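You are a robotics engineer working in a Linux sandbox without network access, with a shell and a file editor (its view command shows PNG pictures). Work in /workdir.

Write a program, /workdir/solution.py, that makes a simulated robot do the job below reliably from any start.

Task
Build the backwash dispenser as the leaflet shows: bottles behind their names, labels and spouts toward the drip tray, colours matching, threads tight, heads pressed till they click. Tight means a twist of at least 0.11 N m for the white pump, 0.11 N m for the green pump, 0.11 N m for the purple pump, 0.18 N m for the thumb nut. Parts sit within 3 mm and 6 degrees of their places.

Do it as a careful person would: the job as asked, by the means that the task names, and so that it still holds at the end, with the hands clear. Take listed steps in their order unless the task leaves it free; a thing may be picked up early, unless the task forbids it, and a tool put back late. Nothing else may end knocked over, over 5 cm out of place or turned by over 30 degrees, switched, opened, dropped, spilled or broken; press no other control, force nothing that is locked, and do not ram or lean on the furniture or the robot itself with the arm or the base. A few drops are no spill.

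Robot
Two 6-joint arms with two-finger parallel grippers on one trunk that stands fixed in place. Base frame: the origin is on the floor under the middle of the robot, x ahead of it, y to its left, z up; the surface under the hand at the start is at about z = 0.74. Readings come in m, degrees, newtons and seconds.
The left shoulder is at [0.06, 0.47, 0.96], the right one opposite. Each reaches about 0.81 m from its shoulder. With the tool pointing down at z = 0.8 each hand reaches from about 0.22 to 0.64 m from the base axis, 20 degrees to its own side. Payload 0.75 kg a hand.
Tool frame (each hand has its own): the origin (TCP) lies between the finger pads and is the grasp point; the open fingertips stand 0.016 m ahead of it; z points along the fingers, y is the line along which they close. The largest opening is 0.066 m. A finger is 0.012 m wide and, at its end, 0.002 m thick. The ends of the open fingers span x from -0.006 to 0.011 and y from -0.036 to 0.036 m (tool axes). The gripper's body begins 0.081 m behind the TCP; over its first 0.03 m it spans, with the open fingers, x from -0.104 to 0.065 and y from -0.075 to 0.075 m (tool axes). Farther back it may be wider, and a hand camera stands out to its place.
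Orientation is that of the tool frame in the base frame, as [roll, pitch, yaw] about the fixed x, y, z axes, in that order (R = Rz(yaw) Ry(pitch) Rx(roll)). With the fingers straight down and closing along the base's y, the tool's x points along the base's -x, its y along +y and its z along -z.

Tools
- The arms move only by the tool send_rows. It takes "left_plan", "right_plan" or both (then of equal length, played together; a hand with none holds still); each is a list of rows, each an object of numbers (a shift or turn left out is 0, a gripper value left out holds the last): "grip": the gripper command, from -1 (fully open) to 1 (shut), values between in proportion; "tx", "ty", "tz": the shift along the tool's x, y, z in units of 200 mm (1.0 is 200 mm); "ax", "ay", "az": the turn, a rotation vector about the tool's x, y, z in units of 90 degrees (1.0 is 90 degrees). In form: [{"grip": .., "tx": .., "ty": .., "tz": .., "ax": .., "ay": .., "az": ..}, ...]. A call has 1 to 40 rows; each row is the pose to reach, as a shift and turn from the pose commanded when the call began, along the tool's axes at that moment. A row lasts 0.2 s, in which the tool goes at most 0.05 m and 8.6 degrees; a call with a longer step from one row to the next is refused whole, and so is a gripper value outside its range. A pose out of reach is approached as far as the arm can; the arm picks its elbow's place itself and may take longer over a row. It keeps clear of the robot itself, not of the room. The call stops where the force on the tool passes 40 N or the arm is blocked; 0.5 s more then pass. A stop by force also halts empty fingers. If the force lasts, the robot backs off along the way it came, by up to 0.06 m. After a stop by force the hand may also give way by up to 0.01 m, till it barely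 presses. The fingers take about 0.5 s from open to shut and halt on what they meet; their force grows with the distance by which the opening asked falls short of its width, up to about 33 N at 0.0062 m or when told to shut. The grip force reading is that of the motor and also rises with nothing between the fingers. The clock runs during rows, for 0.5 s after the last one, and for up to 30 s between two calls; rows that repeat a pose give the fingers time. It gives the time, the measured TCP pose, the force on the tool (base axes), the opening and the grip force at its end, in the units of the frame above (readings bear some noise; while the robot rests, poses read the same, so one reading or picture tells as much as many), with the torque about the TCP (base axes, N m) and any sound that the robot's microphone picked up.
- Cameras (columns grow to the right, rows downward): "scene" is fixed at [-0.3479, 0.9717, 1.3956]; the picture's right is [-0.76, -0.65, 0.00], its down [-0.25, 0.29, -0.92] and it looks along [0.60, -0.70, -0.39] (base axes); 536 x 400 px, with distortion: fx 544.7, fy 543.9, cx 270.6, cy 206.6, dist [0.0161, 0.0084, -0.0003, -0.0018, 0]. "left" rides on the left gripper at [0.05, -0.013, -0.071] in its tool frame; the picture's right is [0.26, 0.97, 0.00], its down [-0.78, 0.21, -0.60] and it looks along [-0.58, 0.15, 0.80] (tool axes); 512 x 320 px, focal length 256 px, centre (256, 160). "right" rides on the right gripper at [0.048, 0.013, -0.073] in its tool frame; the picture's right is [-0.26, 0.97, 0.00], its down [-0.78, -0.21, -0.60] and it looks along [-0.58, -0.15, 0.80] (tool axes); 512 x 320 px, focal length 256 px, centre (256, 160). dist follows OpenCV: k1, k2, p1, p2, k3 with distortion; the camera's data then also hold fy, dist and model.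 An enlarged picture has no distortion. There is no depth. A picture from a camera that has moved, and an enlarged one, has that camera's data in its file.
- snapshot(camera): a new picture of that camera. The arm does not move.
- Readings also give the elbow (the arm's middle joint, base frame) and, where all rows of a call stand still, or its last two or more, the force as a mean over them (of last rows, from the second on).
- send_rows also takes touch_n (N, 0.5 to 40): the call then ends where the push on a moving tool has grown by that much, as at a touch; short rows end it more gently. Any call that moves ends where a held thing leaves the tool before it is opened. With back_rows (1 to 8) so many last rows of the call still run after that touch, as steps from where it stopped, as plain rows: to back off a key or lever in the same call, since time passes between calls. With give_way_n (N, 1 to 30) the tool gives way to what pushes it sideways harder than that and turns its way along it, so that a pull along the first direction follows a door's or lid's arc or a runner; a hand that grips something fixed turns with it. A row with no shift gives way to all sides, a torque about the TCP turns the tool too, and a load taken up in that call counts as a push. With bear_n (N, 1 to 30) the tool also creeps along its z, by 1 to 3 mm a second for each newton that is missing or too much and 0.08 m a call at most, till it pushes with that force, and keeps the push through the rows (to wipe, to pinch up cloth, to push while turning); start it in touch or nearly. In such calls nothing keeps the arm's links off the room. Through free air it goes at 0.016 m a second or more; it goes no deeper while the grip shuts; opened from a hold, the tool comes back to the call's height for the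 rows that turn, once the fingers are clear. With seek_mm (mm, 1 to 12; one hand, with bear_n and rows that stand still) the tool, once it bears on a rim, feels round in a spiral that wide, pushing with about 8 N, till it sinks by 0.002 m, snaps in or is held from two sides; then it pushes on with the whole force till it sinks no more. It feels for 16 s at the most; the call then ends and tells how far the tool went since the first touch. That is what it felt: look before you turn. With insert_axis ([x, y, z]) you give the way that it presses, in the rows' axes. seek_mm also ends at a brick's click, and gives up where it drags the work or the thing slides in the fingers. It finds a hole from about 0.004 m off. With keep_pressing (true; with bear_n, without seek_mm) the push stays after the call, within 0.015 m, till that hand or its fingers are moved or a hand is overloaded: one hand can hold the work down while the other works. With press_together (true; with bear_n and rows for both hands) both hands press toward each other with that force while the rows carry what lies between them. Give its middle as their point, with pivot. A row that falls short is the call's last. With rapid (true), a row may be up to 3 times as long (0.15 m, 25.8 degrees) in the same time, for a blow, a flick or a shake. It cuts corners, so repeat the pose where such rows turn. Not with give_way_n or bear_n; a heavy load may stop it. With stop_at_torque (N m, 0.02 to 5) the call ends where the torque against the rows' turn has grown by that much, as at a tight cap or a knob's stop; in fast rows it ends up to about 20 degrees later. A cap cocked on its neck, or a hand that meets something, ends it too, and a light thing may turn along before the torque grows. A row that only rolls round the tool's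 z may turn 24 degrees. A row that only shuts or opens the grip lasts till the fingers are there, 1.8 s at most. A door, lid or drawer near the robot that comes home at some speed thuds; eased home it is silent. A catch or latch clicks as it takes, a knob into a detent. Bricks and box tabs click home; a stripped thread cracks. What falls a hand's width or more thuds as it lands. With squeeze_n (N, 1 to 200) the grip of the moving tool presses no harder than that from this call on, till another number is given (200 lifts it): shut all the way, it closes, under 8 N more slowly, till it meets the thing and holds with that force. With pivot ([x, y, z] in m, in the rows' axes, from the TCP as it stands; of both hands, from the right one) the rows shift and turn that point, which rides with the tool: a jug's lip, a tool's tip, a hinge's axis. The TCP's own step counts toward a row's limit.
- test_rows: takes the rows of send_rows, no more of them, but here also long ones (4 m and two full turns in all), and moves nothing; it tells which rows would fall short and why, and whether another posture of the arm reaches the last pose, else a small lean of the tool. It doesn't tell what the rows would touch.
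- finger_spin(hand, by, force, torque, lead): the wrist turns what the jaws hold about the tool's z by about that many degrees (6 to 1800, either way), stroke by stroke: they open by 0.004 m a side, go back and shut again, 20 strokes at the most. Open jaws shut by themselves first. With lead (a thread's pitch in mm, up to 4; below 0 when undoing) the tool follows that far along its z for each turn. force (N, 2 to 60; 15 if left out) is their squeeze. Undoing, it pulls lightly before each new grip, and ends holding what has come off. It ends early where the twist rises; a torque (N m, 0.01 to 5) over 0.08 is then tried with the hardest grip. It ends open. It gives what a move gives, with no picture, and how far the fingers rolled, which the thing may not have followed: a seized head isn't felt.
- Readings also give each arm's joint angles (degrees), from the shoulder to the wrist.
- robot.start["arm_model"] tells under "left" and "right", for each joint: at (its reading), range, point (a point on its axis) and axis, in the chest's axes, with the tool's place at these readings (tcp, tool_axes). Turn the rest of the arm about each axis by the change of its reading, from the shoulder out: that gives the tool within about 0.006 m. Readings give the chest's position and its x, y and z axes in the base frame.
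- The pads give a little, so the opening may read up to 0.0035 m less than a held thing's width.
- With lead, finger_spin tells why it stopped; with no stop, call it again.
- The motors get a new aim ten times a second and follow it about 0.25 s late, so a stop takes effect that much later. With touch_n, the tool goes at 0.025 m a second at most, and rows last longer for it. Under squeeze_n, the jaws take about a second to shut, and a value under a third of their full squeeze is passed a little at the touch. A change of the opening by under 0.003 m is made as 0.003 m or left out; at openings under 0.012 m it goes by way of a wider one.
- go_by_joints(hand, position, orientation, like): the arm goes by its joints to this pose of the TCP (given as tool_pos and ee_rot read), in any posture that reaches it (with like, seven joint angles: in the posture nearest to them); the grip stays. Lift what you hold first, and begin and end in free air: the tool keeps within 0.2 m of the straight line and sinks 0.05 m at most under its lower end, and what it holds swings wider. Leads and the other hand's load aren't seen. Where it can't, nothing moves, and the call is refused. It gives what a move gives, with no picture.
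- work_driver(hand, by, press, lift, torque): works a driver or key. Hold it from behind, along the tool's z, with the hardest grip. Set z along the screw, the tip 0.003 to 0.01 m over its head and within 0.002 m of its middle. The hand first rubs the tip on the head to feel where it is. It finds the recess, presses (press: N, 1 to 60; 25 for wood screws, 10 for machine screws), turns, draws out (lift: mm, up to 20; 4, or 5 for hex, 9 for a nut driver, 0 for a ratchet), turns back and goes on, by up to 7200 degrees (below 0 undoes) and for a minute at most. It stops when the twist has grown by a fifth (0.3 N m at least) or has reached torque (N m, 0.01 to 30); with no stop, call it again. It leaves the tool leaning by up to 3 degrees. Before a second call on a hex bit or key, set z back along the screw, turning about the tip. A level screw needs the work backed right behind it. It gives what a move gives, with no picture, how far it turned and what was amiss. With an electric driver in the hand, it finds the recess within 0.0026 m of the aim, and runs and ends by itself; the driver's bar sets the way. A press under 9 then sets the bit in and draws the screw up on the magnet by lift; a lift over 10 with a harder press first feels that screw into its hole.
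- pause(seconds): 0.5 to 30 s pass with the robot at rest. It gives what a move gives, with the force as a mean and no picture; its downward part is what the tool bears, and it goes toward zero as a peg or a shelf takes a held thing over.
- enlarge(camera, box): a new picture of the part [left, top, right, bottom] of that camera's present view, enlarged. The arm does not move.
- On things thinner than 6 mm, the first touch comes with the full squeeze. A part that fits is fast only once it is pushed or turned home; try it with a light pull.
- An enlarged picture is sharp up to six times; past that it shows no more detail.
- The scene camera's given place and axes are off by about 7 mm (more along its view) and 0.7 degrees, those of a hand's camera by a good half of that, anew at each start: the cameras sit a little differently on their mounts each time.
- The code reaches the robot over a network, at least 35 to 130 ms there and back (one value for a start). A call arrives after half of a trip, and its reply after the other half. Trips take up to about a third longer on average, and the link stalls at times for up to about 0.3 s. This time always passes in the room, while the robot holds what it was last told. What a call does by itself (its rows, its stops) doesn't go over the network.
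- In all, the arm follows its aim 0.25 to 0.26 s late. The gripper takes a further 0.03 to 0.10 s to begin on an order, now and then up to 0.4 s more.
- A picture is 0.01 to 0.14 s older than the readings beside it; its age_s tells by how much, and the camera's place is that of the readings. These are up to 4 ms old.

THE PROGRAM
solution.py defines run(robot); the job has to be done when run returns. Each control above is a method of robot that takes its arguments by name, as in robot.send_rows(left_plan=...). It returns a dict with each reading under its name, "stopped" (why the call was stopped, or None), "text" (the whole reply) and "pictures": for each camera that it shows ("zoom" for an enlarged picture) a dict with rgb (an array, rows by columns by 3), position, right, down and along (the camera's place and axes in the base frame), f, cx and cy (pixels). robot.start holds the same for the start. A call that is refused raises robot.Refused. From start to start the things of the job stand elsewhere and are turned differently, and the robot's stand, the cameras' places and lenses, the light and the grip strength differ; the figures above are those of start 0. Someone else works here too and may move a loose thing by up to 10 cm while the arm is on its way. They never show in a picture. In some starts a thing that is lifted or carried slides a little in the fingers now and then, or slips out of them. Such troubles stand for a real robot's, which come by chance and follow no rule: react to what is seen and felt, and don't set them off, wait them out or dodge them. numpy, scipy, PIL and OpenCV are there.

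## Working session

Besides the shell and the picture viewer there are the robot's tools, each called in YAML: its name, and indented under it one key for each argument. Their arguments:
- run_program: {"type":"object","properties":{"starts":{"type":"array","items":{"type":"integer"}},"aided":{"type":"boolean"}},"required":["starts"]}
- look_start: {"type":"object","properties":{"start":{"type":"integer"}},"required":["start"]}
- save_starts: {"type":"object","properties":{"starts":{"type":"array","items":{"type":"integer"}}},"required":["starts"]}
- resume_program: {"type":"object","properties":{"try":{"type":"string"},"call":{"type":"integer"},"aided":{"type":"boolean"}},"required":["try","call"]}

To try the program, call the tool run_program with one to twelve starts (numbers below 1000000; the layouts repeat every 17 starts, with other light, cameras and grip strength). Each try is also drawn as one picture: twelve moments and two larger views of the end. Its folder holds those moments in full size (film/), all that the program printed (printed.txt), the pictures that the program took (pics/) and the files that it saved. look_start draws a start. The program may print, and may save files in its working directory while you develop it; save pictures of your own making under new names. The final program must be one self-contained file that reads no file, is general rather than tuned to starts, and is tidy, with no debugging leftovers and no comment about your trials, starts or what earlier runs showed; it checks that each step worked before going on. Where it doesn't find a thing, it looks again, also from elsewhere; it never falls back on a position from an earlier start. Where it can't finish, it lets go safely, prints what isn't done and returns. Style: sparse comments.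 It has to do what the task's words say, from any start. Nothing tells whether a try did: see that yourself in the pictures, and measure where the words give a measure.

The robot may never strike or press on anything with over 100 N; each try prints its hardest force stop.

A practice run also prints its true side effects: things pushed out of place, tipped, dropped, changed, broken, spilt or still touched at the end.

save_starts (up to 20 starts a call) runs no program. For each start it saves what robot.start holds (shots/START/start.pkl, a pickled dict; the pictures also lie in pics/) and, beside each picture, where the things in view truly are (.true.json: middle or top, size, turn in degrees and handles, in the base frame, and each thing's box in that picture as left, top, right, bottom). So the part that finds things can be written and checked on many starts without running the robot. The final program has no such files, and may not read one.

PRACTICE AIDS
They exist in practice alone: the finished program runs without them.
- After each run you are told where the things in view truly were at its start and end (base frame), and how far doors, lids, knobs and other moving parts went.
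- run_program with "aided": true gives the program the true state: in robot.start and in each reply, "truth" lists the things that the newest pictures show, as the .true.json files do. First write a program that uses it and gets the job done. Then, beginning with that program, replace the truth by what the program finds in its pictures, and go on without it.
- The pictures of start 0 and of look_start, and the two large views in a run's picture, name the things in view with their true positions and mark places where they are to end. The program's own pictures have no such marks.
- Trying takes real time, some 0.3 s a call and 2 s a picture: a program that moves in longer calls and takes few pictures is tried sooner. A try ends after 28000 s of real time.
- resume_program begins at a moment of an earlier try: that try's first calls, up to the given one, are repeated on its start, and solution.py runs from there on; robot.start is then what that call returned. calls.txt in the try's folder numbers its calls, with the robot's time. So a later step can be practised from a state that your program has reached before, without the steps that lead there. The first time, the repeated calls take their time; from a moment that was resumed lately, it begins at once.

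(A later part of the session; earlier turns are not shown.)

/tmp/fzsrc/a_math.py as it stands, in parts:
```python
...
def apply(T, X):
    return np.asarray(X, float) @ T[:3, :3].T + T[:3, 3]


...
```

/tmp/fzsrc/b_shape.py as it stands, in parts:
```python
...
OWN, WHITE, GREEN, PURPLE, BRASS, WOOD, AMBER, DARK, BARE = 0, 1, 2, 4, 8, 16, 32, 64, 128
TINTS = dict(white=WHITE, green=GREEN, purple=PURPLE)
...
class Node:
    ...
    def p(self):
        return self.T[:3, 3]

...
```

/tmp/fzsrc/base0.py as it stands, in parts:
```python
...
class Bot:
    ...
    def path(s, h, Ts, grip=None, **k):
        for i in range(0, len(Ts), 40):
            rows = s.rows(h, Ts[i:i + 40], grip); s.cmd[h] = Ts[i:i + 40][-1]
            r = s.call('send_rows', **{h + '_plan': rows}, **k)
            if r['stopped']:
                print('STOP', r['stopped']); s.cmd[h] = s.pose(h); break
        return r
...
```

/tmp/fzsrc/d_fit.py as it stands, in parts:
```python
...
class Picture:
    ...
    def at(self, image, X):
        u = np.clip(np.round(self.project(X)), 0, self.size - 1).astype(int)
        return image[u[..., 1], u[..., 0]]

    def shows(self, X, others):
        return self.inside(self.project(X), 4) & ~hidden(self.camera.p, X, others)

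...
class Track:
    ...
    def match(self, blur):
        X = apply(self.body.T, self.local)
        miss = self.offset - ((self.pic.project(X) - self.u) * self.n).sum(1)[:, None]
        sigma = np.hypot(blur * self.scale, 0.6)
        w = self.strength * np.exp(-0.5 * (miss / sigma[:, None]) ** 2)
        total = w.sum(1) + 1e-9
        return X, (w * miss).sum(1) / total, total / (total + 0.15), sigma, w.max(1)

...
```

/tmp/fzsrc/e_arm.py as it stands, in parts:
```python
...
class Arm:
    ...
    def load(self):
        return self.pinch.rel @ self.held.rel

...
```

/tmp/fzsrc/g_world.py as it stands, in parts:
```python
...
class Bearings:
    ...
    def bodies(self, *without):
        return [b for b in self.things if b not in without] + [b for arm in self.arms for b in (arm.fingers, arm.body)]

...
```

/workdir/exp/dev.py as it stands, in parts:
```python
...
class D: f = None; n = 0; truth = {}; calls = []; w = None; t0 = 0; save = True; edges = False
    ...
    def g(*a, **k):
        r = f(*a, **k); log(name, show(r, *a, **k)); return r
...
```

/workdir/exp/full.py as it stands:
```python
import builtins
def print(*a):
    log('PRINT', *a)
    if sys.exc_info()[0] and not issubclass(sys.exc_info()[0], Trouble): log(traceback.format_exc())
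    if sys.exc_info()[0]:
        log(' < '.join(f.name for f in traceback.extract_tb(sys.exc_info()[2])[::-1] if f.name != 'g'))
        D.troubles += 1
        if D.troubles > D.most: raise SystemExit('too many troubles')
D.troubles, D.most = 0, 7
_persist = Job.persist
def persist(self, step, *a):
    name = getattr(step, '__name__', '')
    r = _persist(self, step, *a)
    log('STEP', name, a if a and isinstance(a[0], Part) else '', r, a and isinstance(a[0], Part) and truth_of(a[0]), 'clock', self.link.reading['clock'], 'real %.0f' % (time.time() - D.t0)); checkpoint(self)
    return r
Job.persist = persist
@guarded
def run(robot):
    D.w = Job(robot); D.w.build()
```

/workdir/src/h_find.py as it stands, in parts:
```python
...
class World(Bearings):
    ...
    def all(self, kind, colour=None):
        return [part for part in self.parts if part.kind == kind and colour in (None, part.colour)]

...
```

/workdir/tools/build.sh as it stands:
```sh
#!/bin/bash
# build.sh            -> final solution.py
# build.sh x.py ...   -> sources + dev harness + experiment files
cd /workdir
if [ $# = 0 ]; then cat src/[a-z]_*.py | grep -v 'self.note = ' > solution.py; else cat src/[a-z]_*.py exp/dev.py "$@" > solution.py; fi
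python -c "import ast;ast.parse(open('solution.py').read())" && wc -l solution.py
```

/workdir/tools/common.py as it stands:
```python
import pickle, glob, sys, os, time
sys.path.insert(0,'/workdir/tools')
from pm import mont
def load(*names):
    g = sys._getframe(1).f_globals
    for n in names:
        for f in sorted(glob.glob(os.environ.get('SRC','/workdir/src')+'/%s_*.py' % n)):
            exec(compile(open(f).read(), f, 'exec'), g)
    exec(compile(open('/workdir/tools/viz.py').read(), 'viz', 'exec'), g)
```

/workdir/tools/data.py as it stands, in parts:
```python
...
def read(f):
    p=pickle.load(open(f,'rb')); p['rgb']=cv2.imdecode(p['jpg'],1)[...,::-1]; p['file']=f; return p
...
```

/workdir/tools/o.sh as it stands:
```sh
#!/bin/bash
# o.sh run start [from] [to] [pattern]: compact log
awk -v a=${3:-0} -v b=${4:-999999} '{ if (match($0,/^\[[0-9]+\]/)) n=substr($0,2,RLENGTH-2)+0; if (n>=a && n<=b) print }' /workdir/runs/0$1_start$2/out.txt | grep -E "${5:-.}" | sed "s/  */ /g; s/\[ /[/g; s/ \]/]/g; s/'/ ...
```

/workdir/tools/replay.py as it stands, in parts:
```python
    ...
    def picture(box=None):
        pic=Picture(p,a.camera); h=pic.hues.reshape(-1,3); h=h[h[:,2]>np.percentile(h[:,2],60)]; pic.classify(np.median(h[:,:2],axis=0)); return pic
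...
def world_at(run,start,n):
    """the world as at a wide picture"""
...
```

```bash
cd /workdir && export OMP_NUM_THREADS=1 && (timeout 500 python tools/fuzz.py 2 6 & timeout 500 python tools/fuzz.py 2 5; wait) | tail -20 && tools/build.sh exp/spies.py exp/full.py
```

```text
5 L5 ok 87s pumG:L18> DROP pumG [636  42 758] t91 [green pump slipped out.] pumP:R2> pumG:L10> slide MOVE botW [488 355 802] slide nut:R2> MOVE nut [384 105 748] DROP nut [536 284 751] t39 [nut slipped out.] nut:L1> DROP nut [508 477 748] t0 [nut slipped out.] heaW:R2>
6 L6 ok 128s nut:R2> DROP nut [ 288 -408  748] t0 [nut slipped out.] nut:R2> MOVE nut [390 -52 748] nut:R1> pumP:R2> heaP:R1> heaG:R4> DROP heaG [ 397 -408  750] t0 [green head slipped out.] pumP:R2> heaG:R3> MOVE heaG [ 361 -455  750] heaG:R2> pumW:R6> heaW:R5> pumG:R9>
2940 solution.py
```

run_program:
  starts: [145,146,147,148,149,150,151,152,159]
  aided: true

```text
start 145: the program ran to its end; ended at 2393 s after 1523 calls; force stops 0; side effects: none; picture: runs/037_start145/film.png
truly, at the start (base frame, m): shampoo refill bottle middle [0.483, 0.363, 0.802], turned -84.0 degrees; conditioner refill bottle middle [0.483, 0.546, 0.802], turned -23.0 degrees; toner refill bottle middle [0.48, 0.273, 0.802], turned -72.0 degrees; locking bar middle [0.614, 0.373, 0.758], turned -92.0 degrees; drip tray middle [0.367, -0.073, 0.749], turned -92.0 degrees; drip grid middle [0.377, 0.164, 0.755], turned -104.0 degrees; white pump middle [0.412, -0.337, 0.755], turned 114.0 degrees; white pump head middle [0.475, -0.251, 0.749], turned -77.0 degrees; green pump middle [0.294, -0.184, 0.749], turned -144.0 degrees; green pump head middle [0.475, -0.337, 0.749], turned 168.0 degrees; purple pump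 middle [0.63, -0.149, 0.759], turned 85.0 degrees; purple pump head middle [0.507, -0.153, 0.749], turned 84.0 degrees; thumb nut middle [0.372, -0.38, 0.748], turned 178.0 degrees; thumb nut middle [0.314, -0.406, 0.748], turned 28.0 degrees; dispenser stand middle [0.546, 0.051, 0.804], turned -92.0 degrees; pump holder middle [0.591, -0.251, 0.796], turned -92.0 degrees
truly, at the end (base frame, m): shampoo refill bottle middle [0.543, 0.124, 0.814], turned -88.0 degrees; conditioner refill bottle middle [0.547, 0.053, 0.814], turned -86.0 degrees; toner refill bottle middle [0.552, -0.016, 0.814], turned -87.0 degrees; locking bar middle [0.548, 0.054, 0.852], turned -86.0 degrees; drip tray middle [0.487, 0.049, 0.761], turned -86.0 degrees; drip grid middle [0.488, 0.049, 0.771], turned -86.0 degrees; white pump middle [0.543, 0.124, 0.833], turned -164.0 degrees; white pump head middle [0.526, 0.123, 0.901], turned -86.0 degrees; green pump middle [0.547, 0.053, 0.833], turned -128.0 degrees; green pump head middle [0.531, 0.052, 0.901], turned -86.0 degrees; purple pump middle [0.552, -0.016, 0.833], turned -168.0 degrees; purple pump head middle [0.535, -0.017, 0.901], turned -86.0 degrees; thumb nut middle [0.555, -0.074, 0.864], turned -120.0 degrees; thumb nut middle [0.539, 0.182, 0.864], turned 26.0 degrees

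start 146: the program ran to its end; ended at 2447 s after 1611 calls; force stops 0; side effects: none; picture: runs/037_start146/film.png
truly, at the start (base frame, m): shampoo refill bottle middle [0.442, 0.318, 0.802], turned -94.0 degrees; conditioner refill bottle middle [0.351, 0.458, 0.802], turned -113.0 degrees; toner refill bottle middle [0.456, 0.237, 0.802], turned -107.0 degrees; locking bar middle [0.579, 0.402, 0.758], turned -98.0 degrees; drip tray middle [0.376, -0.091, 0.749], turned -88.0 degrees; drip grid middle [0.347, 0.221, 0.755], turned -97.0 degrees; white pump middle [0.418, -0.053, 0.76], turned -30.0 degrees; white pump head middle [0.518, -0.235, 0.749], turned -94.0 degrees; green pump middle [0.308, -0.247, 0.755], turned 94.0 degrees; green pump head middle [0.507, -0.338, 0.749], turned 18.0 degrees; purple pump middle [0.708, -0.241, 0.752], turned -57.0 degrees; purple pump head middle [0.494, -0.148, 0.749], turned -93.0 degrees; thumb nut middle [0.43, -0.435, 0.748], turned 90.0 degrees; thumb nut middle [0.429, -0.322, 0.748], turned 100.0 degrees; pump holder middle [0.619, -0.24, 0.796], turned -81.0 degrees; dispenser stand middle [0.545, 0.046, 0.804], turned -88.0 degrees
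truly, at the end (base frame, m): shampoo refill bottle middle [0.578, 0.117, 0.814], turned -89.0 degrees; conditioner refill bottle middle [0.581, 0.046, 0.814], turned -89.0 degrees; toner refill bottle middle [0.584, -0.023, 0.814], turned -89.0 degrees; locking bar middle [0.582, 0.046, 0.852], turned -88.0 degrees; drip tray middle [0.521, 0.044, 0.761], turned -88.0 degrees; drip grid middle [0.522, 0.044, 0.771], turned -88.0 degrees; white pump middle [0.578, 0.117, 0.833], turned -168.0 degrees; white pump head middle [0.562, 0.116, 0.901], turned -87.0 degrees; green pump middle [0.581, 0.046, 0.833], turned -158.0 degrees; green pump head middle [0.565, 0.046, 0.901], turned -88.0 degrees; purple pump middle [0.584, -0.023, 0.833], turned 130.0 degrees; purple pump head middle [0.567, -0.024, 0.901], turned -87.0 degrees; thumb nut middle [0.586, -0.081, 0.864], turned 129.0 degrees; thumb nut middle [0.576, 0.175, 0.864], turned 124.0 degrees

start 147: the program ran to its end; ended at 2896 s after 1798 calls; force stops 0; side effects: none; picture: runs/037_start147/film.png
truly, at the start (base frame, m): shampoo refill bottle middle [0.462, 0.26, 0.802], turned -79.0 degrees; conditioner refill bottle middle [0.384, 0.343, 0.802], turned 122.0 degrees; toner refill bottle middle [0.509, 0.144, 0.802], turned 150.0 degrees; locking bar middle [0.6, 0.298, 0.758], turned -84.0 degrees; drip tray middle [0.427, -0.162, 0.749], turned -76.0 degrees; drip grid middle [0.386, 0.142, 0.755], turned 84.0 degrees; white pump middle [0.748, -0.466, 0.752], turned -116.0 degrees; white pump head middle [0.454, -0.32, 0.749], turned -85.0 degrees; green pump middle [0.348, -0.365, 0.749], turned 137.0 degrees; green pump head middle [0.533, -0.414, 0.749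], turned 79.0 degrees; purple pump middle [0.407, -0.483, 0.759], turned 141.0 degrees; purple pump head middle [0.56, -0.334, 0.749], turned 165.0 degrees; thumb nut middle [0.435, -0.491, 0.748], turned 36.0 degrees; thumb nut middle [0.35, -0.178, 0.748], turned -112.0 degrees; dispenser stand middle [0.572, -0.075, 0.804], turned -87.0 degrees; pump holder middle [0.669, -0.405, 0.796], turned -86.0 degrees
truly, at the end (base frame, m): shampoo refill bottle middle [0.557, 0.011, 0.814], turned -75.0 degrees; conditioner refill bottle middle [0.576, -0.056, 0.814], turned -74.0 degrees; toner refill bottle middle [0.596, -0.124, 0.814], turned -75.0 degrees; locking bar middle [0.577, -0.056, 0.852], turned -74.0 degrees; drip tray middle [0.517, -0.073, 0.761], turned -74.0 degrees; drip grid middle [0.518, -0.074, 0.771], turned 106.0 degrees; white pump middle [0.557, 0.011, 0.833], turned -164.0 degrees; white pump head middle [0.541, 0.006, 0.901], turned -74.0 degrees; green pump middle [0.576, -0.056, 0.833], turned -146.0 degrees; green pump head middle [0.56, -0.061, 0.901], turned -73.0 degrees; purple pump middle [0.596, -0.124, 0.833], turned -118.0 degrees; purple pump head middle [0.58, -0.129, 0.902], turned -74.0 degrees; thumb nut middle [0.54, 0.066, 0.864], turned -97.0 degrees; thumb nut middle [0.612, -0.18, 0.864], turned -176.0 degrees

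start 148: the program ran to its end; ended at 2776 s after 1819 calls; force stops 0; side effects: none; picture: runs/037_start148/film.png
truly, at the start (base frame, m): shampoo refill bottle middle [0.462, 0.378, 0.802], turned -104.0 degrees; conditioner refill bottle middle [0.516, 0.477, 0.802], turned -122.0 degrees; toner refill bottle middle [0.551, 0.308, 0.802], turned 114.0 degrees; locking bar middle [0.644, 0.402, 0.758], turned -78.0 degrees; drip tray middle [0.429, -0.061, 0.749], turned -68.0 degrees; drip grid middle [0.428, 0.167, 0.755], turned -86.0 degrees; white pump middle [0.381, -0.292, 0.756], turned 6.0 degrees; white pump head middle [0.582, -0.215, 0.749], turned -78.0 degrees; green pump middle [0.408, -0.354, 0.752], turned 37.0 degrees; green pump head middle [0.567, -0.336, 0.749], turned 78.0 degrees; purple pump middle [0.748, -0.24, 0.755], turned 124.0 degrees; purple pump head middle [0.553, -0.123, 0.749], turned -128.0 degrees; thumb nut middle [0.431, -0.204, 0.748], turned 116.0 degrees; thumb nut middle [0.628, -0.262, 0.748], turned 75.0 degrees; dispenser stand middle [0.582, 0.085, 0.804], turned -85.0 degrees; bar rest middle [0.644, 0.402, 0.747], turned -78.0 degrees
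truly, at the end (base frame, m): shampoo refill bottle middle [0.578, 0.153, 0.814], turned -87.0 degrees; conditioner refill bottle middle [0.583, 0.082, 0.814], turned -87.0 degrees; toner refill bottle middle [0.59, 0.013, 0.814], turned -86.0 degrees; locking bar middle [0.583, 0.082, 0.852], turned -85.0 degrees; drip tray middle [0.523, 0.077, 0.761], turned -85.0 degrees; drip grid middle [0.524, 0.076, 0.771], turned -86.0 degrees; white pump middle [0.578, 0.153, 0.833], turned -167.0 degrees; white pump head middle [0.561, 0.151, 0.902], turned -85.0 degrees; green pump middle [0.583, 0.082, 0.833], turned 174.0 degrees; green pump head middle [0.567, 0.081, 0.901], turned -86.0 degrees; purple pump middle [0.59, 0.013, 0.833], turned -166.0 degrees; purple pump head middle [0.573, 0.012, 0.901], turned -85.0 degrees; thumb nut middle [0.573, 0.21, 0.864], turned 105.0 degrees; thumb nut middle [0.594, -0.045, 0.864], turned 113.0 degrees

start 149: the program ran to its end; ended at 2224 s after 1512 calls; force stops 0; side effects: none; picture: runs/037_start149/film.png
truly, at the start (base frame, m): shampoo refill bottle middle [0.453, 0.391, 0.802], turned 158.0 degrees; conditioner refill bottle middle [0.353, 0.499, 0.802], turned 16.0 degrees; toner refill bottle middle [0.452, 0.268, 0.802], turned -102.0 degrees; locking bar middle [0.562, 0.413, 0.758], turned -88.0 degrees; drip tray middle [0.355, 0.003, 0.749], turned -83.0 degrees; drip grid middle [0.343, 0.267, 0.755], turned 68.0 degrees; white pump middle [0.62, -0.375, 0.752], turned -100.0 degrees; white pump head middle [0.502, -0.228, 0.749], turned -105.0 degrees; green pump middle [0.335, -0.095, 0.76], turned 162.0 degrees; green pump head middle [0.536, -0.413, 0.749],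 turned 167.0 degrees; purple pump middle [0.411, -0.102, 0.755], turned -18.0 degrees; purple pump head middle [0.488, -0.165, 0.749], turned -80.0 degrees; thumb nut middle [0.378, -0.237, 0.748], turned -46.0 degrees; thumb nut middle [0.7, -0.139, 0.748], turned -100.0 degrees; pump holder middle [0.6, -0.254, 0.796], turned -79.0 degrees; dispenser stand middle [0.536, 0.069, 0.804], turned -87.0 degrees
truly, at the end (base frame, m): shampoo refill bottle middle [0.569, 0.141, 0.814], turned -89.0 degrees; conditioner refill bottle middle [0.572, 0.071, 0.814], turned -89.0 degrees; toner refill bottle middle [0.575, 0.001, 0.814], turned -89.0 degrees; locking bar middle [0.573, 0.07, 0.852], turned -87.0 degrees; drip tray middle [0.512, 0.069, 0.761], turned -87.0 degrees; drip grid middle [0.513, 0.069, 0.771], turned 93.0 degrees; white pump middle [0.569, 0.141, 0.833], turned -141.0 degrees; white pump head middle [0.553, 0.14, 0.901], turned -87.0 degrees; green pump middle [0.572, 0.071, 0.833], turned -152.0 degrees; green pump head middle [0.556, 0.07, 0.901], turned -87.0 degrees; purple pump middle [0.575, 0.001, 0.833], turned 41.0 degrees; purple pump head middle [0.559, 0.0, 0.901], turned -87.0 degrees; thumb nut middle [0.578, -0.057, 0.864], turned -27.0 degrees; thumb nut middle [0.566, 0.199, 0.864], turned -54.0 degrees

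start 150: the program ran to its end; ended at 2428 s after 1594 calls; force stops 0; side effects: none; picture: runs/037_start150/film.png
truly, at the start (base frame, m): shampoo refill bottle middle [0.449, 0.366, 0.802], turned -69.0 degrees; conditioner refill bottle middle [0.437, 0.468, 0.802], turned -97.0 degrees; toner refill bottle middle [0.479, 0.244, 0.802], turned -99.0 degrees; locking bar middle [0.584, 0.379, 0.758], turned -74.0 degrees; drip tray middle [0.419, -0.142, 0.749], turned -102.0 degrees; drip grid middle [0.34, 0.192, 0.755], turned 118.0 degrees; white pump middle [0.477, -0.366, 0.755], turned 39.0 degrees; white pump head middle [0.543, -0.268, 0.749], turned 44.0 degrees; green pump middle [0.53, -0.455, 0.755], turned -132.0 degrees; green pump head middle [0.577, -0.374, 0.749], turned -94.0 degrees; purple pump middle [0.62, -0.455, 0.755], turned -164.0 degrees; purple pump head middle [0.533, -0.174, 0.749], turned 117.0 degrees; thumb nut middle [0.392, -0.392, 0.748], turned 132.0 degrees; thumb nut middle [0.731, -0.295, 0.748], turned 17.0 degrees; dispenser stand middle [0.565, 0.016, 0.804], turned -84.0 degrees; pump holder middle [0.652, -0.276, 0.796], turned -84.0 degrees
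truly, at the end (base frame, m): shampoo refill bottle middle [0.559, 0.085, 0.814], turned -84.0 degrees; conditioner refill bottle middle [0.566, 0.016, 0.814], turned -86.0 degrees; toner refill bottle middle [0.574, -0.054, 0.814], turned -85.0 degrees; locking bar middle [0.566, 0.016, 0.852], turned -83.0 degrees; drip tray middle [0.506, 0.009, 0.761], turned -84.0 degrees; drip grid middle [0.507, 0.008, 0.771], turned -84.0 degrees; white pump middle [0.559, 0.085, 0.833], turned -174.0 degrees; white pump head middle [0.543, 0.083, 0.901], turned -84.0 degrees; green pump middle [0.566, 0.016, 0.833], turned 166.0 degrees; green pump head middle [0.55, 0.014, 0.901], turned -84.0 degrees; purple pump middle [0.574, -0.054, 0.833], turned -177.0 degrees; purple pump head middle [0.557, -0.056, 0.901], turned -83.0 degrees; thumb nut middle [0.58, -0.112, 0.864], turned 164.0 degrees; thumb nut middle [0.552, 0.143, 0.864], turned 1.0 degrees

start 151: the program ran to its end; ended at 2350 s after 1445 calls; force stops 0; side effects: none; picture: runs/037_start151/film.png
truly, at the start (base frame, m): shampoo refill bottle middle [0.579, 0.346, 0.802], turned -178.0 degrees; conditioner refill bottle middle [0.429, 0.374, 0.802], turned -92.0 degrees; toner refill bottle middle [0.556, 0.233, 0.802], turned -98.0 degrees; locking bar middle [0.664, 0.34, 0.758], turned -95.0 degrees; drip tray middle [0.354, -0.126, 0.749], turned 65.0 degrees; drip grid middle [0.354, 0.179, 0.755], turned -116.0 degrees; white pump middle [0.248, -0.345, 0.755], turned 91.0 degrees; white pump head middle [0.433, -0.292, 0.749], turned -64.0 degrees; green pump middle [0.67, -0.33, 0.755], turned -8.0 degrees; green pump head middle [0.422, -0.379, 0.749],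 turned -82.0 degrees; purple pump middle [0.379, -0.171, 0.767], turned -146.0 degrees; purple pump head middle [0.467, -0.201, 0.749], turned 103.0 degrees; thumb nut middle [0.513, -0.461, 0.748], turned -4.0 degrees; thumb nut middle [0.651, -0.29, 0.748], turned -179.0 degrees; dispenser stand middle [0.525, 0.007, 0.804], turned -95.0 degrees; pump holder middle [0.556, -0.315, 0.796], turned -86.0 degrees
truly, at the end (base frame, m): shampoo refill bottle middle [0.521, 0.09, 0.814], turned -83.0 degrees; conditioner refill bottle middle [0.53, 0.02, 0.814], turned -83.0 degrees; toner refill bottle middle [0.54, -0.049, 0.814], turned -83.0 degrees; locking bar middle [0.529, 0.02, 0.852], turned -82.0 degrees; drip tray middle [0.471, 0.011, 0.761], turned 98.0 degrees; drip grid middle [0.472, 0.01, 0.771], turned -82.0 degrees; white pump middle [0.521, 0.09, 0.833], turned -145.0 degrees; white pump head middle [0.504, 0.087, 0.901], turned -82.0 degrees; green pump middle [0.53, 0.02, 0.833], turned -174.0 degrees; green pump head middle [0.514, 0.018, 0.901], turned -82.0 degrees; purple pump middle [0.54, -0.049, 0.833], turned -145.0 degrees; purple pump head middle [0.524, -0.051, 0.901], turned -81.0 degrees; thumb nut middle [0.549, -0.106, 0.864], turned -21.0 degrees; thumb nut middle [0.512, 0.147, 0.864], turned -154.0 degrees; pump holder middle [0.554, -0.32, 0.796], turned -87.0 degrees

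start 152: the program ran to its end; ended at 1708 s after 821 calls; force stops 0; side effects: none; picture: runs/037_start152/film.png
truly, at the start (base frame, m): shampoo refill bottle middle [0.347, 0.208, 0.802], turned -76.0 degrees; conditioner refill bottle middle [0.438, 0.409, 0.802], turned 89.0 degrees; toner refill bottle middle [0.446, 0.221, 0.802], turned 128.0 degrees; locking bar middle [0.582, 0.355, 0.758], turned -91.0 degrees; drip tray middle [0.341, -0.14, 0.749], turned -101.0 degrees; drip grid middle [0.362, 0.411, 0.755], turned -94.0 degrees; white pump middle [0.354, -0.334, 0.752], turned -7.0 degrees; white pump head middle [0.51, -0.348, 0.749], turned -125.0 degrees; green pump middle [0.688, -0.222, 0.752], turned -71.0 degrees; green pump head middle [0.561, -0.465, 0.749], turned -68.0 degrees; purple pump middle [0.468, -0.465, 0.753], turned -4.0 degrees; purple pump head middle [0.475, -0.265, 0.749], turned -65.0 degrees; thumb nut middle [0.396, 0.03, 0.748], turned -4.0 degrees; thumb nut middle [0.375, -0.494, 0.748], turned -66.0 degrees; dispenser stand middle [0.523, 0.013, 0.804], turned -90.0 degrees; pump holder middle [0.601, -0.302, 0.796], turned -92.0 degrees
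truly, at the end (base frame, m): shampoo refill bottle middle [0.347, 0.208, 0.802], turned -76.0 degrees; conditioner refill bottle middle [0.438, 0.409, 0.802], turned 89.0 degrees; toner refill bottle middle [0.446, 0.221, 0.802], turned 128.0 degrees; locking bar middle [0.582, 0.355, 0.758], turned -91.0 degrees; drip tray middle [0.341, -0.14, 0.749], turned -101.0 degrees; drip grid middle [0.362, 0.411, 0.755], turned -94.0 degrees; white pump middle [0.354, -0.334, 0.752], turned -7.0 degrees; white pump head middle [0.51, -0.348, 0.749], turned -125.0 degrees; green pump middle [0.688, -0.222, 0.752], turned -71.0 degrees; green pump head middle [0.561, -0.465, 0.749], turned -68.0 degrees; purple pump middle [0.468, -0.465, 0.753], turned -4.0 degrees; purple pump head middle [0.475, -0.265, 0.749], turned -65.0 degrees; thumb nut middle [0.396, 0.03, 0.748], turned -4.0 degrees; thumb nut middle [0.375, -0.494, 0.748], turned -66.0 degrees

start 159: the program ran to its end; ended at 2155 s after 1421 calls; force stops 0; side effects: none; picture: runs/037_start159/film.png
truly, at the start (base frame, m): shampoo refill bottle middle [0.397, 0.31, 0.802], turned -16.0 degrees; conditioner refill bottle middle [0.382, 0.476, 0.802], turned -67.0 degrees; toner refill bottle middle [0.386, 0.165, 0.802], turned -58.0 degrees; locking bar middle [0.523, 0.305, 0.758], turned -93.0 degrees; drip tray middle [0.302, -0.173, 0.749], turned -93.0 degrees; drip grid middle [0.277, 0.076, 0.755], turned 101.0 degrees; white pump middle [0.704, -0.206, 0.752], turned 103.0 degrees; white pump head middle [0.412, -0.359, 0.749], turned -86.0 degrees; green pump middle [0.533, -0.29, 0.759], turned 87.0 degrees; green pump head middle [0.409, -0.41, 0.749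], turned -90.0 degrees; purple pump middle [0.331, -0.396, 0.755], turned 116.0 degrees; purple pump head middle [0.386, -0.288, 0.749], turned -25.0 degrees; thumb nut middle [0.368, -0.081, 0.748], turned 38.0 degrees; pump holder middle [0.497, -0.334, 0.796], turned -89.0 degrees; dispenser stand middle [0.484, -0.035, 0.804], turned -89.0 degrees; bar rest middle [0.523, 0.305, 0.747], turned -93.0 degrees
truly, at the end (base frame, m): shampoo refill bottle middle [0.518, 0.034, 0.814], turned -90.0 degrees; conditioner refill bottle middle [0.519, -0.035, 0.814], turned -90.0 degrees; toner refill bottle middle [0.52, -0.106, 0.814], turned -90.0 degrees; locking bar middle [0.52, -0.036, 0.852], turned -89.0 degrees; drip tray middle [0.458, -0.037, 0.761], turned -89.0 degrees; drip grid middle [0.457, -0.038, 0.771], turned 91.0 degrees; white pump middle [0.518, 0.034, 0.833], turned 163.0 degrees; white pump head middle [0.501, 0.034, 0.901], turned -89.0 degrees; green pump middle [0.519, -0.035, 0.833], turned -179.0 degrees; green pump head middle [0.503, -0.036, 0.901], turned -88.0 degrees; purple pump middle [0.52, -0.106, 0.833], turned 173.0 degrees; purple pump head middle [0.504, -0.106, 0.902], turned -89.0 degrees; thumb nut middle [0.516, 0.093, 0.864], turned -21.0 degrees; thumb nut middle [0.521, -0.163, 0.864], turned 12.0 degrees; pump holder middle [0.497, -0.334, 0.796], turned -89.0 degrees; bar rest middle [0.523, 0.305, 0.747], turned -93.0 degrees
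```

```bash
cd /workdir; for s in 145 146 147 148 149 150 151 152 159; do echo "== $s"; W=170 tools/o.sh 37 $s 0 9999 "PRINT| < |Error|end:|left the tool|thud|force" | head -18; done; W=170 tools/o.sh 37 152 0 260 | cut -c1-170 | head -80
```

```text
== 145
[219] * send_rows stopped in row 8 (left hand): the held thing left the tool; the commanded pose is now the None
[219] PRINT Trouble: the purple bottle slipped out.
[219] send < follow < travel < go < carry < bring < install < attempt
[1523] end: real 2426 s, cpu 208 s, clock 2392.6
== 146
[1611] end: real 2483 s, cpu 171 s, clock 2446.9
== 147
[289] * send_rows stopped in row 11 (right hand): the held thing left the tool; the commanded pose is now th None
[289] PRINT Trouble: the purple bottle slipped out.
[289] send < follow < slide < lift < fetch < bring < install < attempt
[726] * send_rows stopped in row 10 (right hand): the held thing left the tool; the commanded pose is now th None
[726] PRINT Trouble: the nut slipped out.
[726] send < follow < slide < lift < fetch < bring < install < attempt
[1798] end: real 2850 s, cpu 286 s, clock 2895.6
== 148
[1819] end: real 2841 s, cpu 212 s, clock 2775.5
== 149
[1512] end: real 2214 s, cpu 160 s, clock 2224.3
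== 150
[1594] end: real 2410 s, cpu 211 s, clock 2427.8
== 151
[1445] end: real 2434 s, cpu 203 s, clock 2349.5
== 152
[177] PRINT Trouble: cannot find: [purple pump].
[177] survey < explore < attempt
[288] PRINT Trouble: cannot find: [purple pump].
[288] survey < explore < attempt
[398] PRINT Trouble: cannot find: [purple pump].
[398] survey < explore < attempt
[498] PRINT Trouble: cannot find: [purple pump].
[498] survey < explore < attempt
[602] PRINT Trouble: cannot find: [purple pump].
[602] survey < explore < attempt
[714] PRINT Trouble: cannot find: [purple pump].
[714] survey < explore < attempt
[817] PRINT Trouble: cannot find: [purple pump].
[817] survey < explore < attempt
[817] PRINT Not done: finding the parts, and the steps after it.
[821] end: real 1333 s, cpu 413 s, clock 1708.1
== 159
[1421] end: real 2210 s, cpu 172 s, clock 2155.3
[59] discover (right, 42, [bottle, bottle, tray, grid, bar, nut, purple pump, purple head, green head, white pump, white head])
[68] discover (right, 61, [bottle, bottle, tray, grid, bar, nut, purple pump, purple head])
[77] discover (right, 70, [bottle, tray, grid, bar, nut, purple pump])
[83] discover (right, 79, [tray, nut, purple pump])
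[87] discover (right, 85, [nut, purple pump])
[89] discover (right, 89, [nut, purple pump])
[91] discover (right, 91, [nut, purple pump])
[94] discover (left, 94, [nut, purple pump])
[96] discover (left, 96, [nut, purple pump])
[98] discover (left, 98, [nut, purple pump])
[101] recheck (True, nut, False, [401.2 32.5 740.] yaw -0.0 tilt 0.0)
[105] recheck (True, white pump, True, [440.6 -463.6 760.2] yaw 174.1 tilt 87.5)
[107] discover (right, 107, [nut, purple pump])
[109] discover (right, 109, [nut, purple pump])
[111] discover (right, 111, [nut, purple pump])
[113] discover (right, 113, [nut, purple pump])
[115] discover (right, 115, [nut, purple pump])
[118] discover (left, 118, [nut, purple pump])
[120] discover (left, 120, [nut, purple pump])
[122] discover (left, 122, [nut, purple pump])
[124] discover (left, 124, [nut, purple pump])
[126] discover (left, 126, [nut, purple pump])
[129] recheck (True, nut, False, [399.8 32.1 740.] yaw 0.0 tilt 0.0)
[133] recheck (True, purple head, False, [490.8 -256.9 740.] yaw 25.9 tilt 0.0)
[136] recheck (True, green pump, False, [700.4 -247.6 757.1] yaw -66.8 tilt 81.2)
[139] recheck (True, green head, False, [577.6 -458.1 740.] yaw 22.5 tilt 0.0)
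[142] recheck (True, white pump, False, [441.4 -462.5 758.3] yaw 176.0 tilt 82.8)
[145] recheck (True, white head, False, [524.9 -357.5 740.] yaw -35.0 tilt 0.0)
[148] discover (right, 147, [purple pump])
[150] discover (right, 150, [purple pump])
[152] discover (right, 152, [purple pump])
[156] discover (right, 154, [purple pump])
[158] discover (right, 158, [purple pump])
[161] discover (left, 161, [purple pump])
[165] discover (left, 163, [purple pump])
[169] discover (left, 167, [purple pump])
[171] discover (left, 171, [purple pump])
[173] discover (left, 173, [purple pump])
[175] discover (left, 175, [purple pump])
[177] discover (left, 177, [purple pump])
[177] PRINT Trouble: cannot find: [purple pump].
[177] survey < explore < attempt
[179] discover (left, 179, [purple pump])
[181] discover (left, 181, [purple pump])
[185] discover (left, 183, [purple pump])
[187] discover (left, 187, [purple pump])
[190] discover (left, 189, [purple pump])
[193] discover (left, 192, [purple pump])
[195] discover (left, 195, [purple pump])
[199] discover (left, 197, [purple pump])
[201] discover (left, 201, [purple pump])
[204] discover (right, 204, [purple pump])
[207] recheck (True, nut, False, [376.8 -494.1 739.4] yaw -65.1 tilt 1.3)
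[209] discover (right, 209, [purple pump])
[212] discover (right, 211, [purple pump])
[214] discover (right, 214, [purple pump])
[218] discover (right, 216, [purple pump])
[220] discover (right, 220, [purple pump])
[223] discover (right, 222, [purple pump])
[226] discover (left, 226, [purple pump])
[229] discover (left, 228, [purple pump])
[231] discover (left, 231, [purple pump])
[233] discover (left, 233, [purple pump])
[236] recheck (True, nut, False, [402.2 32.4 740.] yaw 0.0 tilt 0.0)
[240] recheck (True, nut, False, [377.3 -494.3 740.1] yaw -65.1 tilt 1.2)
[243] recheck (True, purple head, False, [492.2 -258.2 740.] yaw 25.5 tilt 0.0)
[246] recheck (True, green pump, False, [700.5 -249.2 757.4] yaw -66.9 tilt 80.9)
[249] recheck (True, green head, False, [578.6 -459.1 740.] yaw 21.8 tilt 0.0)
[252] recheck (True, white pump, False, [443. -462.7 757.8] yaw 176.0 tilt 82.4)
[255] recheck (True, white head, False, [525.6 -358.3 740.] yaw -34.9 tilt 0.0)
[257] discover (right, 257, [purple pump])
[260] discover (left, 260, [purple pump])
```

```bash
cd /workdir && sed -n '1,/^def outline/p' src/d_fit.py | sed -n '1,75p'; grep -n "TINTS\|BARE" src/c_models.py; sed -n '/^class Part/,$p' src/c_models.py | tail -5; grep -n "casts" -B2 -A3 src/e_arm.py; d=runs/037_start152; python tools/w.py 3 1 1 0 $d/p00042w.pkl $d/p00103w.pkl $d/p00104z.pkl $d/p00141w.pkl $d/p00142z.pkl $d/p00133z.pkl
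```

```text
# ---------------------------------------------------------------- fitting shapes to pictures

TONE = np.log(np.arange(256, dtype=np.float32) + 30)


class Picture:
    def __init__(self, data, camera):
        self.rgb = np.array(data['rgb'], np.uint8)
        self.f, self.centre = data['f'], np.array([data['cx'], data['cy']]) - 0.5
        self.size = np.array(self.rgb.shape[1::-1])
        self.camera = camera
        self.tone = cv2.GaussianBlur(TONE[self.rgb], (0, 0), 0.8)
        self.maps, self.tints = {}, None

    def hues(self):
        """Red and blue against green, and green itself, as logarithms."""
        L = np.log(cv2.GaussianBlur(self.rgb.astype(np.float32), (0, 0), 1) + 10)
        return np.dstack([L[..., ::2] - L[..., 1:2], L[..., 1]])

    def classify(self, cast):
        """Sorts the pixels by how their colour differs from that of the table."""
        table = np.r_[cast, np.percentile(self.hues[..., 2], 85)]
        bare = (norm(self.hues[..., :2] - cast) < 0.03) & (self.hues[..., 2] > table[2] - 0.6)
        if bare.sum() > 4000:
            table = np.median(self.hues[bare], axis=0)
        self.shades = self.hues - table
        r, b, light = np.moveaxis(self.shades, 2, 0)
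        grey = (b - r > 0.09) & (b < 0.3) & (r > -0.17) & (b > 0.03)
        self.tints = (WHITE * (grey & (light > -0.3)) | DARK * (grey & (light < -0.15)) | GREEN * ((r < -0.15) & (b < 0.04))
                      | PURPLE * ((b > 0.27) & (r > -0.02)) | BRASS * ((b < -0.35) & (r < 0.27) & (light > -0.9))
                      | WOOD * ((abs(b + 0.26) < 0.15) & (abs(r - 0.15) < 0.08) & (light > -0.8))
                      | AMBER * ((r > np.where(light < -0.6, 0.08, 0.22)) & (b < 0.08) & (b > -1.2 * r - 0.03))
                      | BARE * ((np.hypot(r, b) < 0.045) & (light > -0.7))).astype(np.uint8)

    def at(self, image, X):
        u = np.clip(np.round(self.project(X)), 0, self.size - 1).astype(int)
        return image[u[..., 1], u[..., 0]]

    def shows(self, X, others):
        return self.inside(self.project(X), 4) & ~hidden(self.camera.p, X, others)

    def local(self, X):
        return apply(inv(self.camera.T), X)

    def project(self, X):
        c = self.local(X)
        return c[..., :2] / np.maximum(c[..., 2:], 1e-3) * self.f + self.centre

    def inside(self, u, margin=2):
        return ((u >= margin) & (u <= self.size - 1 - margin)).all(-1)

    def rays(self, u):
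        d = (np.asarray(u, float) - self.centre) / self.f
        return np.concatenate([d, np.ones_like(d[..., :1])], -1) @ self.camera.T[:3, :3].T

    def lift(self, u, z):
        """The points at height z that are seen at the pixels u."""
        d, eye = self.rays(u), self.camera.p
        return eye + d * (z - eye[2]) / np.minimum(d[..., 2:], -1e-3)


def sample(image, u):
    u = u.astype(np.float32)
    return cv2.remap(image, u[..., 0], u[..., 1], cv2.INTER_LINEAR, borderMode=cv2.BORDER_REPLICATE)


def hidden(eye, X, bodies, own=None, grow=0.7 * MM):
    out = np.zeros(len(X), bool)
    length = norm(X - eye)
    d = (X - eye) / length[:, None]
    for body in bodies:
        c = body.middle - eye
        near = ~out & (norm(d * np.clip(d @ c, 0, length)[:, None] - c) < body.shape.radius + grow)
        self.faces = {0, 1, 2, 3}       # where a bottle's label may be
        self.fallen = False             # whether it may lie any way up, and on other things

    def __repr__(self):
        return f'{self.colour} {self.kind}' if self.colour else self.kind
43-        self.hand = Node(np.eye(4))
44-        self.fingers, self.pinch = Node(np.eye(4), self.hand), Node(np.eye(4), self.hand)
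45:        self.held, self.origin, self.width, self.casts, self.astray = None, None, 0, [], False
46-        self.update()
47-        start = link.robot.start['pictures'][name]
48-        axes = Rotation.from_matrix(np.c_[start['right'], start['down'], start['along']]).as_matrix()
--
283-            return Picture(reply['pictures']['zoom'], self.camera)
284-        wide = Picture(self.link.call('snapshot', camera=self.name)['pictures'][self.name], self.camera)
285:        if self.casts:
286:            wide.classify(np.median(self.casts, axis=0))
287-        return wide
288-
289-    def enlarge(self, wide, X, most=4.0):
```

View /workdir/tmp/a.png

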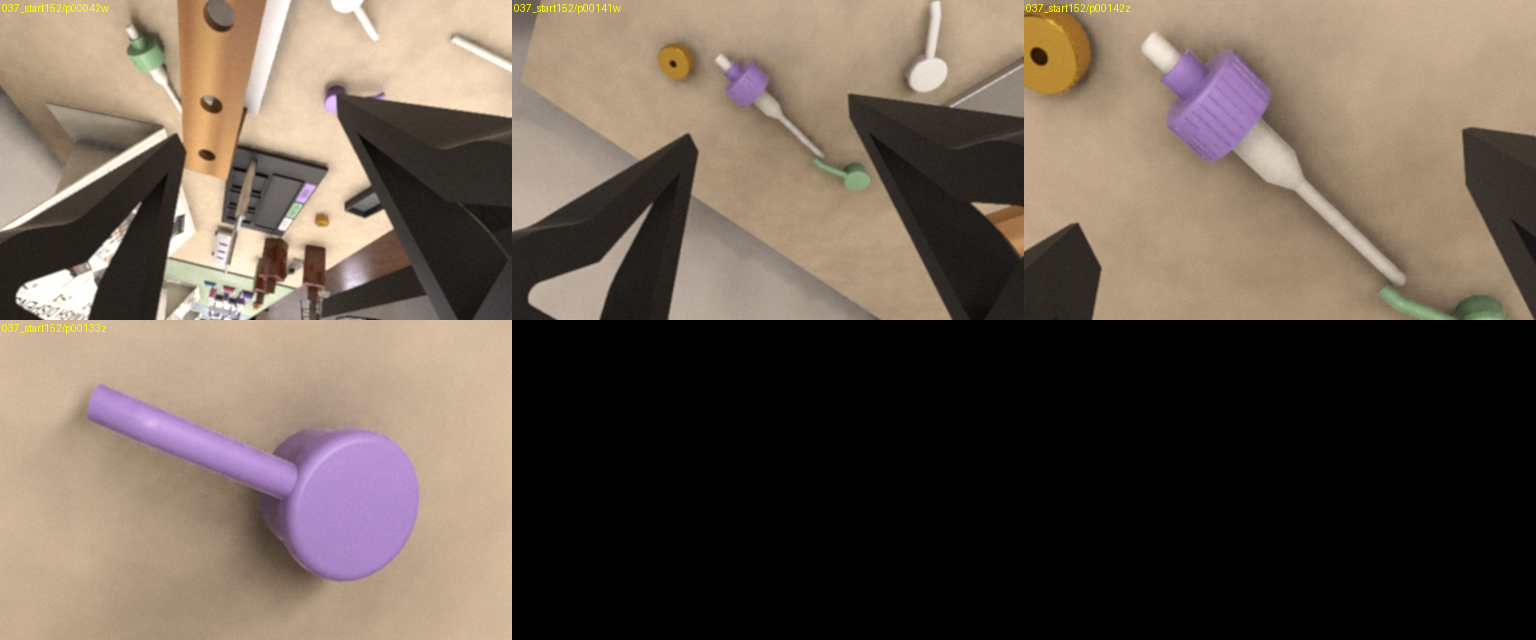

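```bash
cd /workdir && grep -n "tints" src/c_models.py src/b_shape.py; grep -n "^WHITE\|^TINTS\|OWN" src/b_shape.py src/a_math.py | head; cat > tmp/m51.py <<'E'
exec(open('/workdir/tools/replay.py').read())
import os,collections
C=collections.Counter()
for f in sorted(glob.glob('/workdir/runs/03[2-9]_start*/out.txt')):
    run,start=map(int,re.findall(r'(\d+)_start(\d+)',f)[0]); d=f[:-7]
    for l in open(f):
        m=re.match(r'\[(\d+)\] recheck \(True, (\w+) (pump|head),',l)
        if not m: continue
        n=int(m[1])-1
        if not os.path.exists(d+'p%05dw.pkl'%n): continue
        nxt=[g for g in sorted(glob.glob(d+'p*w.pkl')) if int(g[-10:-5])>n]
        if not nxt: continue
        T=[T for k,c,T in pickle.load(open(nxt[0],'rb'))['things'] if (c,k)==(m[2],m[3])]
        if not T: continue
        w,arm=world_at(run,start,n); wide=arm.picture(); p,=w.all(m[3],m[2]); p.T=T[0]
        X=apply(p.T,p.shape.spots)[:4]; s=wide.shows(X,w.bodies(p)); t=wide.at(wide.tints,X)[s]; own=TINTS[p.colour]
        key=(m[3],m[2],int((t&own>0).sum()),int((t&(WHITE|GREEN|PURPLE)&~own>0).sum())); C[key]+=1
        if key[2]<=key[3] and start!=152: print(run,start,n,key,s.sum(),t)
for k in sorted(C): print(k,C[k],end='; ')
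E
OMP_NUM_THREADS=1 python tmp/m51.py
```

```text
src/b_shape.py:15:        self.hulls, self.rows, self.spots, self.tints = [], [], np.zeros((0, 3)), np.zeros(0, int)
src/b_shape.py:19:        self.spots, self.tints = np.r_[self.spots, X], np.r_[self.tints, [tint] * len(X)]
src/b_shape.py:157:    def tints(self):
src/b_shape.py:158:        return np.where(self.shape.tints == OWN, TINTS.get(self.colour, 0), self.shape.tints)
src/b_shape.py:4:OWN, WHITE, GREEN, PURPLE, BRASS, WOOD, AMBER, DARK, BARE = 0, 1, 2, 4, 8, 16, 32, 64, 128
src/b_shape.py:5:TINTS = dict(white=WHITE, green=GREEN, purple=PURPLE)
src/b_shape.py:158:        return np.where(self.shape.tints == OWN, TINTS.get(self.colour, 0), self.shape.tints)Traceback (most recent call last):
  File "/workdir/tmp/m51.py", line 17, in <module>
    key=(m[3],m[2],int((t&own>0).sum()),int((t&(WHITE|GREEN|PURPLE)&~own>0).sum())); C[key]+=1
                                             ~~~~~~~~~~~~~~~~~~~~~~^~~~~
OverflowError: Python integer -5 out of bounds for uint8
```

```bash
cd /workdir && sed -i 's/t&(WHITE|GREEN|PURPLE)&~own>0/t\&(7-own)>0/' tmp/m51.py && OMP_NUM_THREADS=1 python tmp/m51.py
```

```text
33 108 792 ('pump', 'white', 0, 0) 4 [128 128 128 128]
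33 108 820 ('pump', 'white', 0, 0) 4 [128 128 128 128]
37 147 1421 ('pump', 'white', 0, 0) 4 [128 128 128 128]
('head', 'green', 3, 1) 2; ('head', 'green', 4, 0) 48; ('head', 'purple', 4, 0) 33; ('head', 'white', 1, 0) 1; ('head', 'white', 4, 0) 29; ('pump', 'green', 4, 0) 55; ('pump', 'purple', 4, 0) 69; ('pump', 'white', 0, 0) 3; ('pump', 'white', 0, 4) 8; ('pump', 'white', 2, 0) 9; ('pump', 'white', 3, 0) 5; ('pump', 'white', 4, 0) 31; 
```

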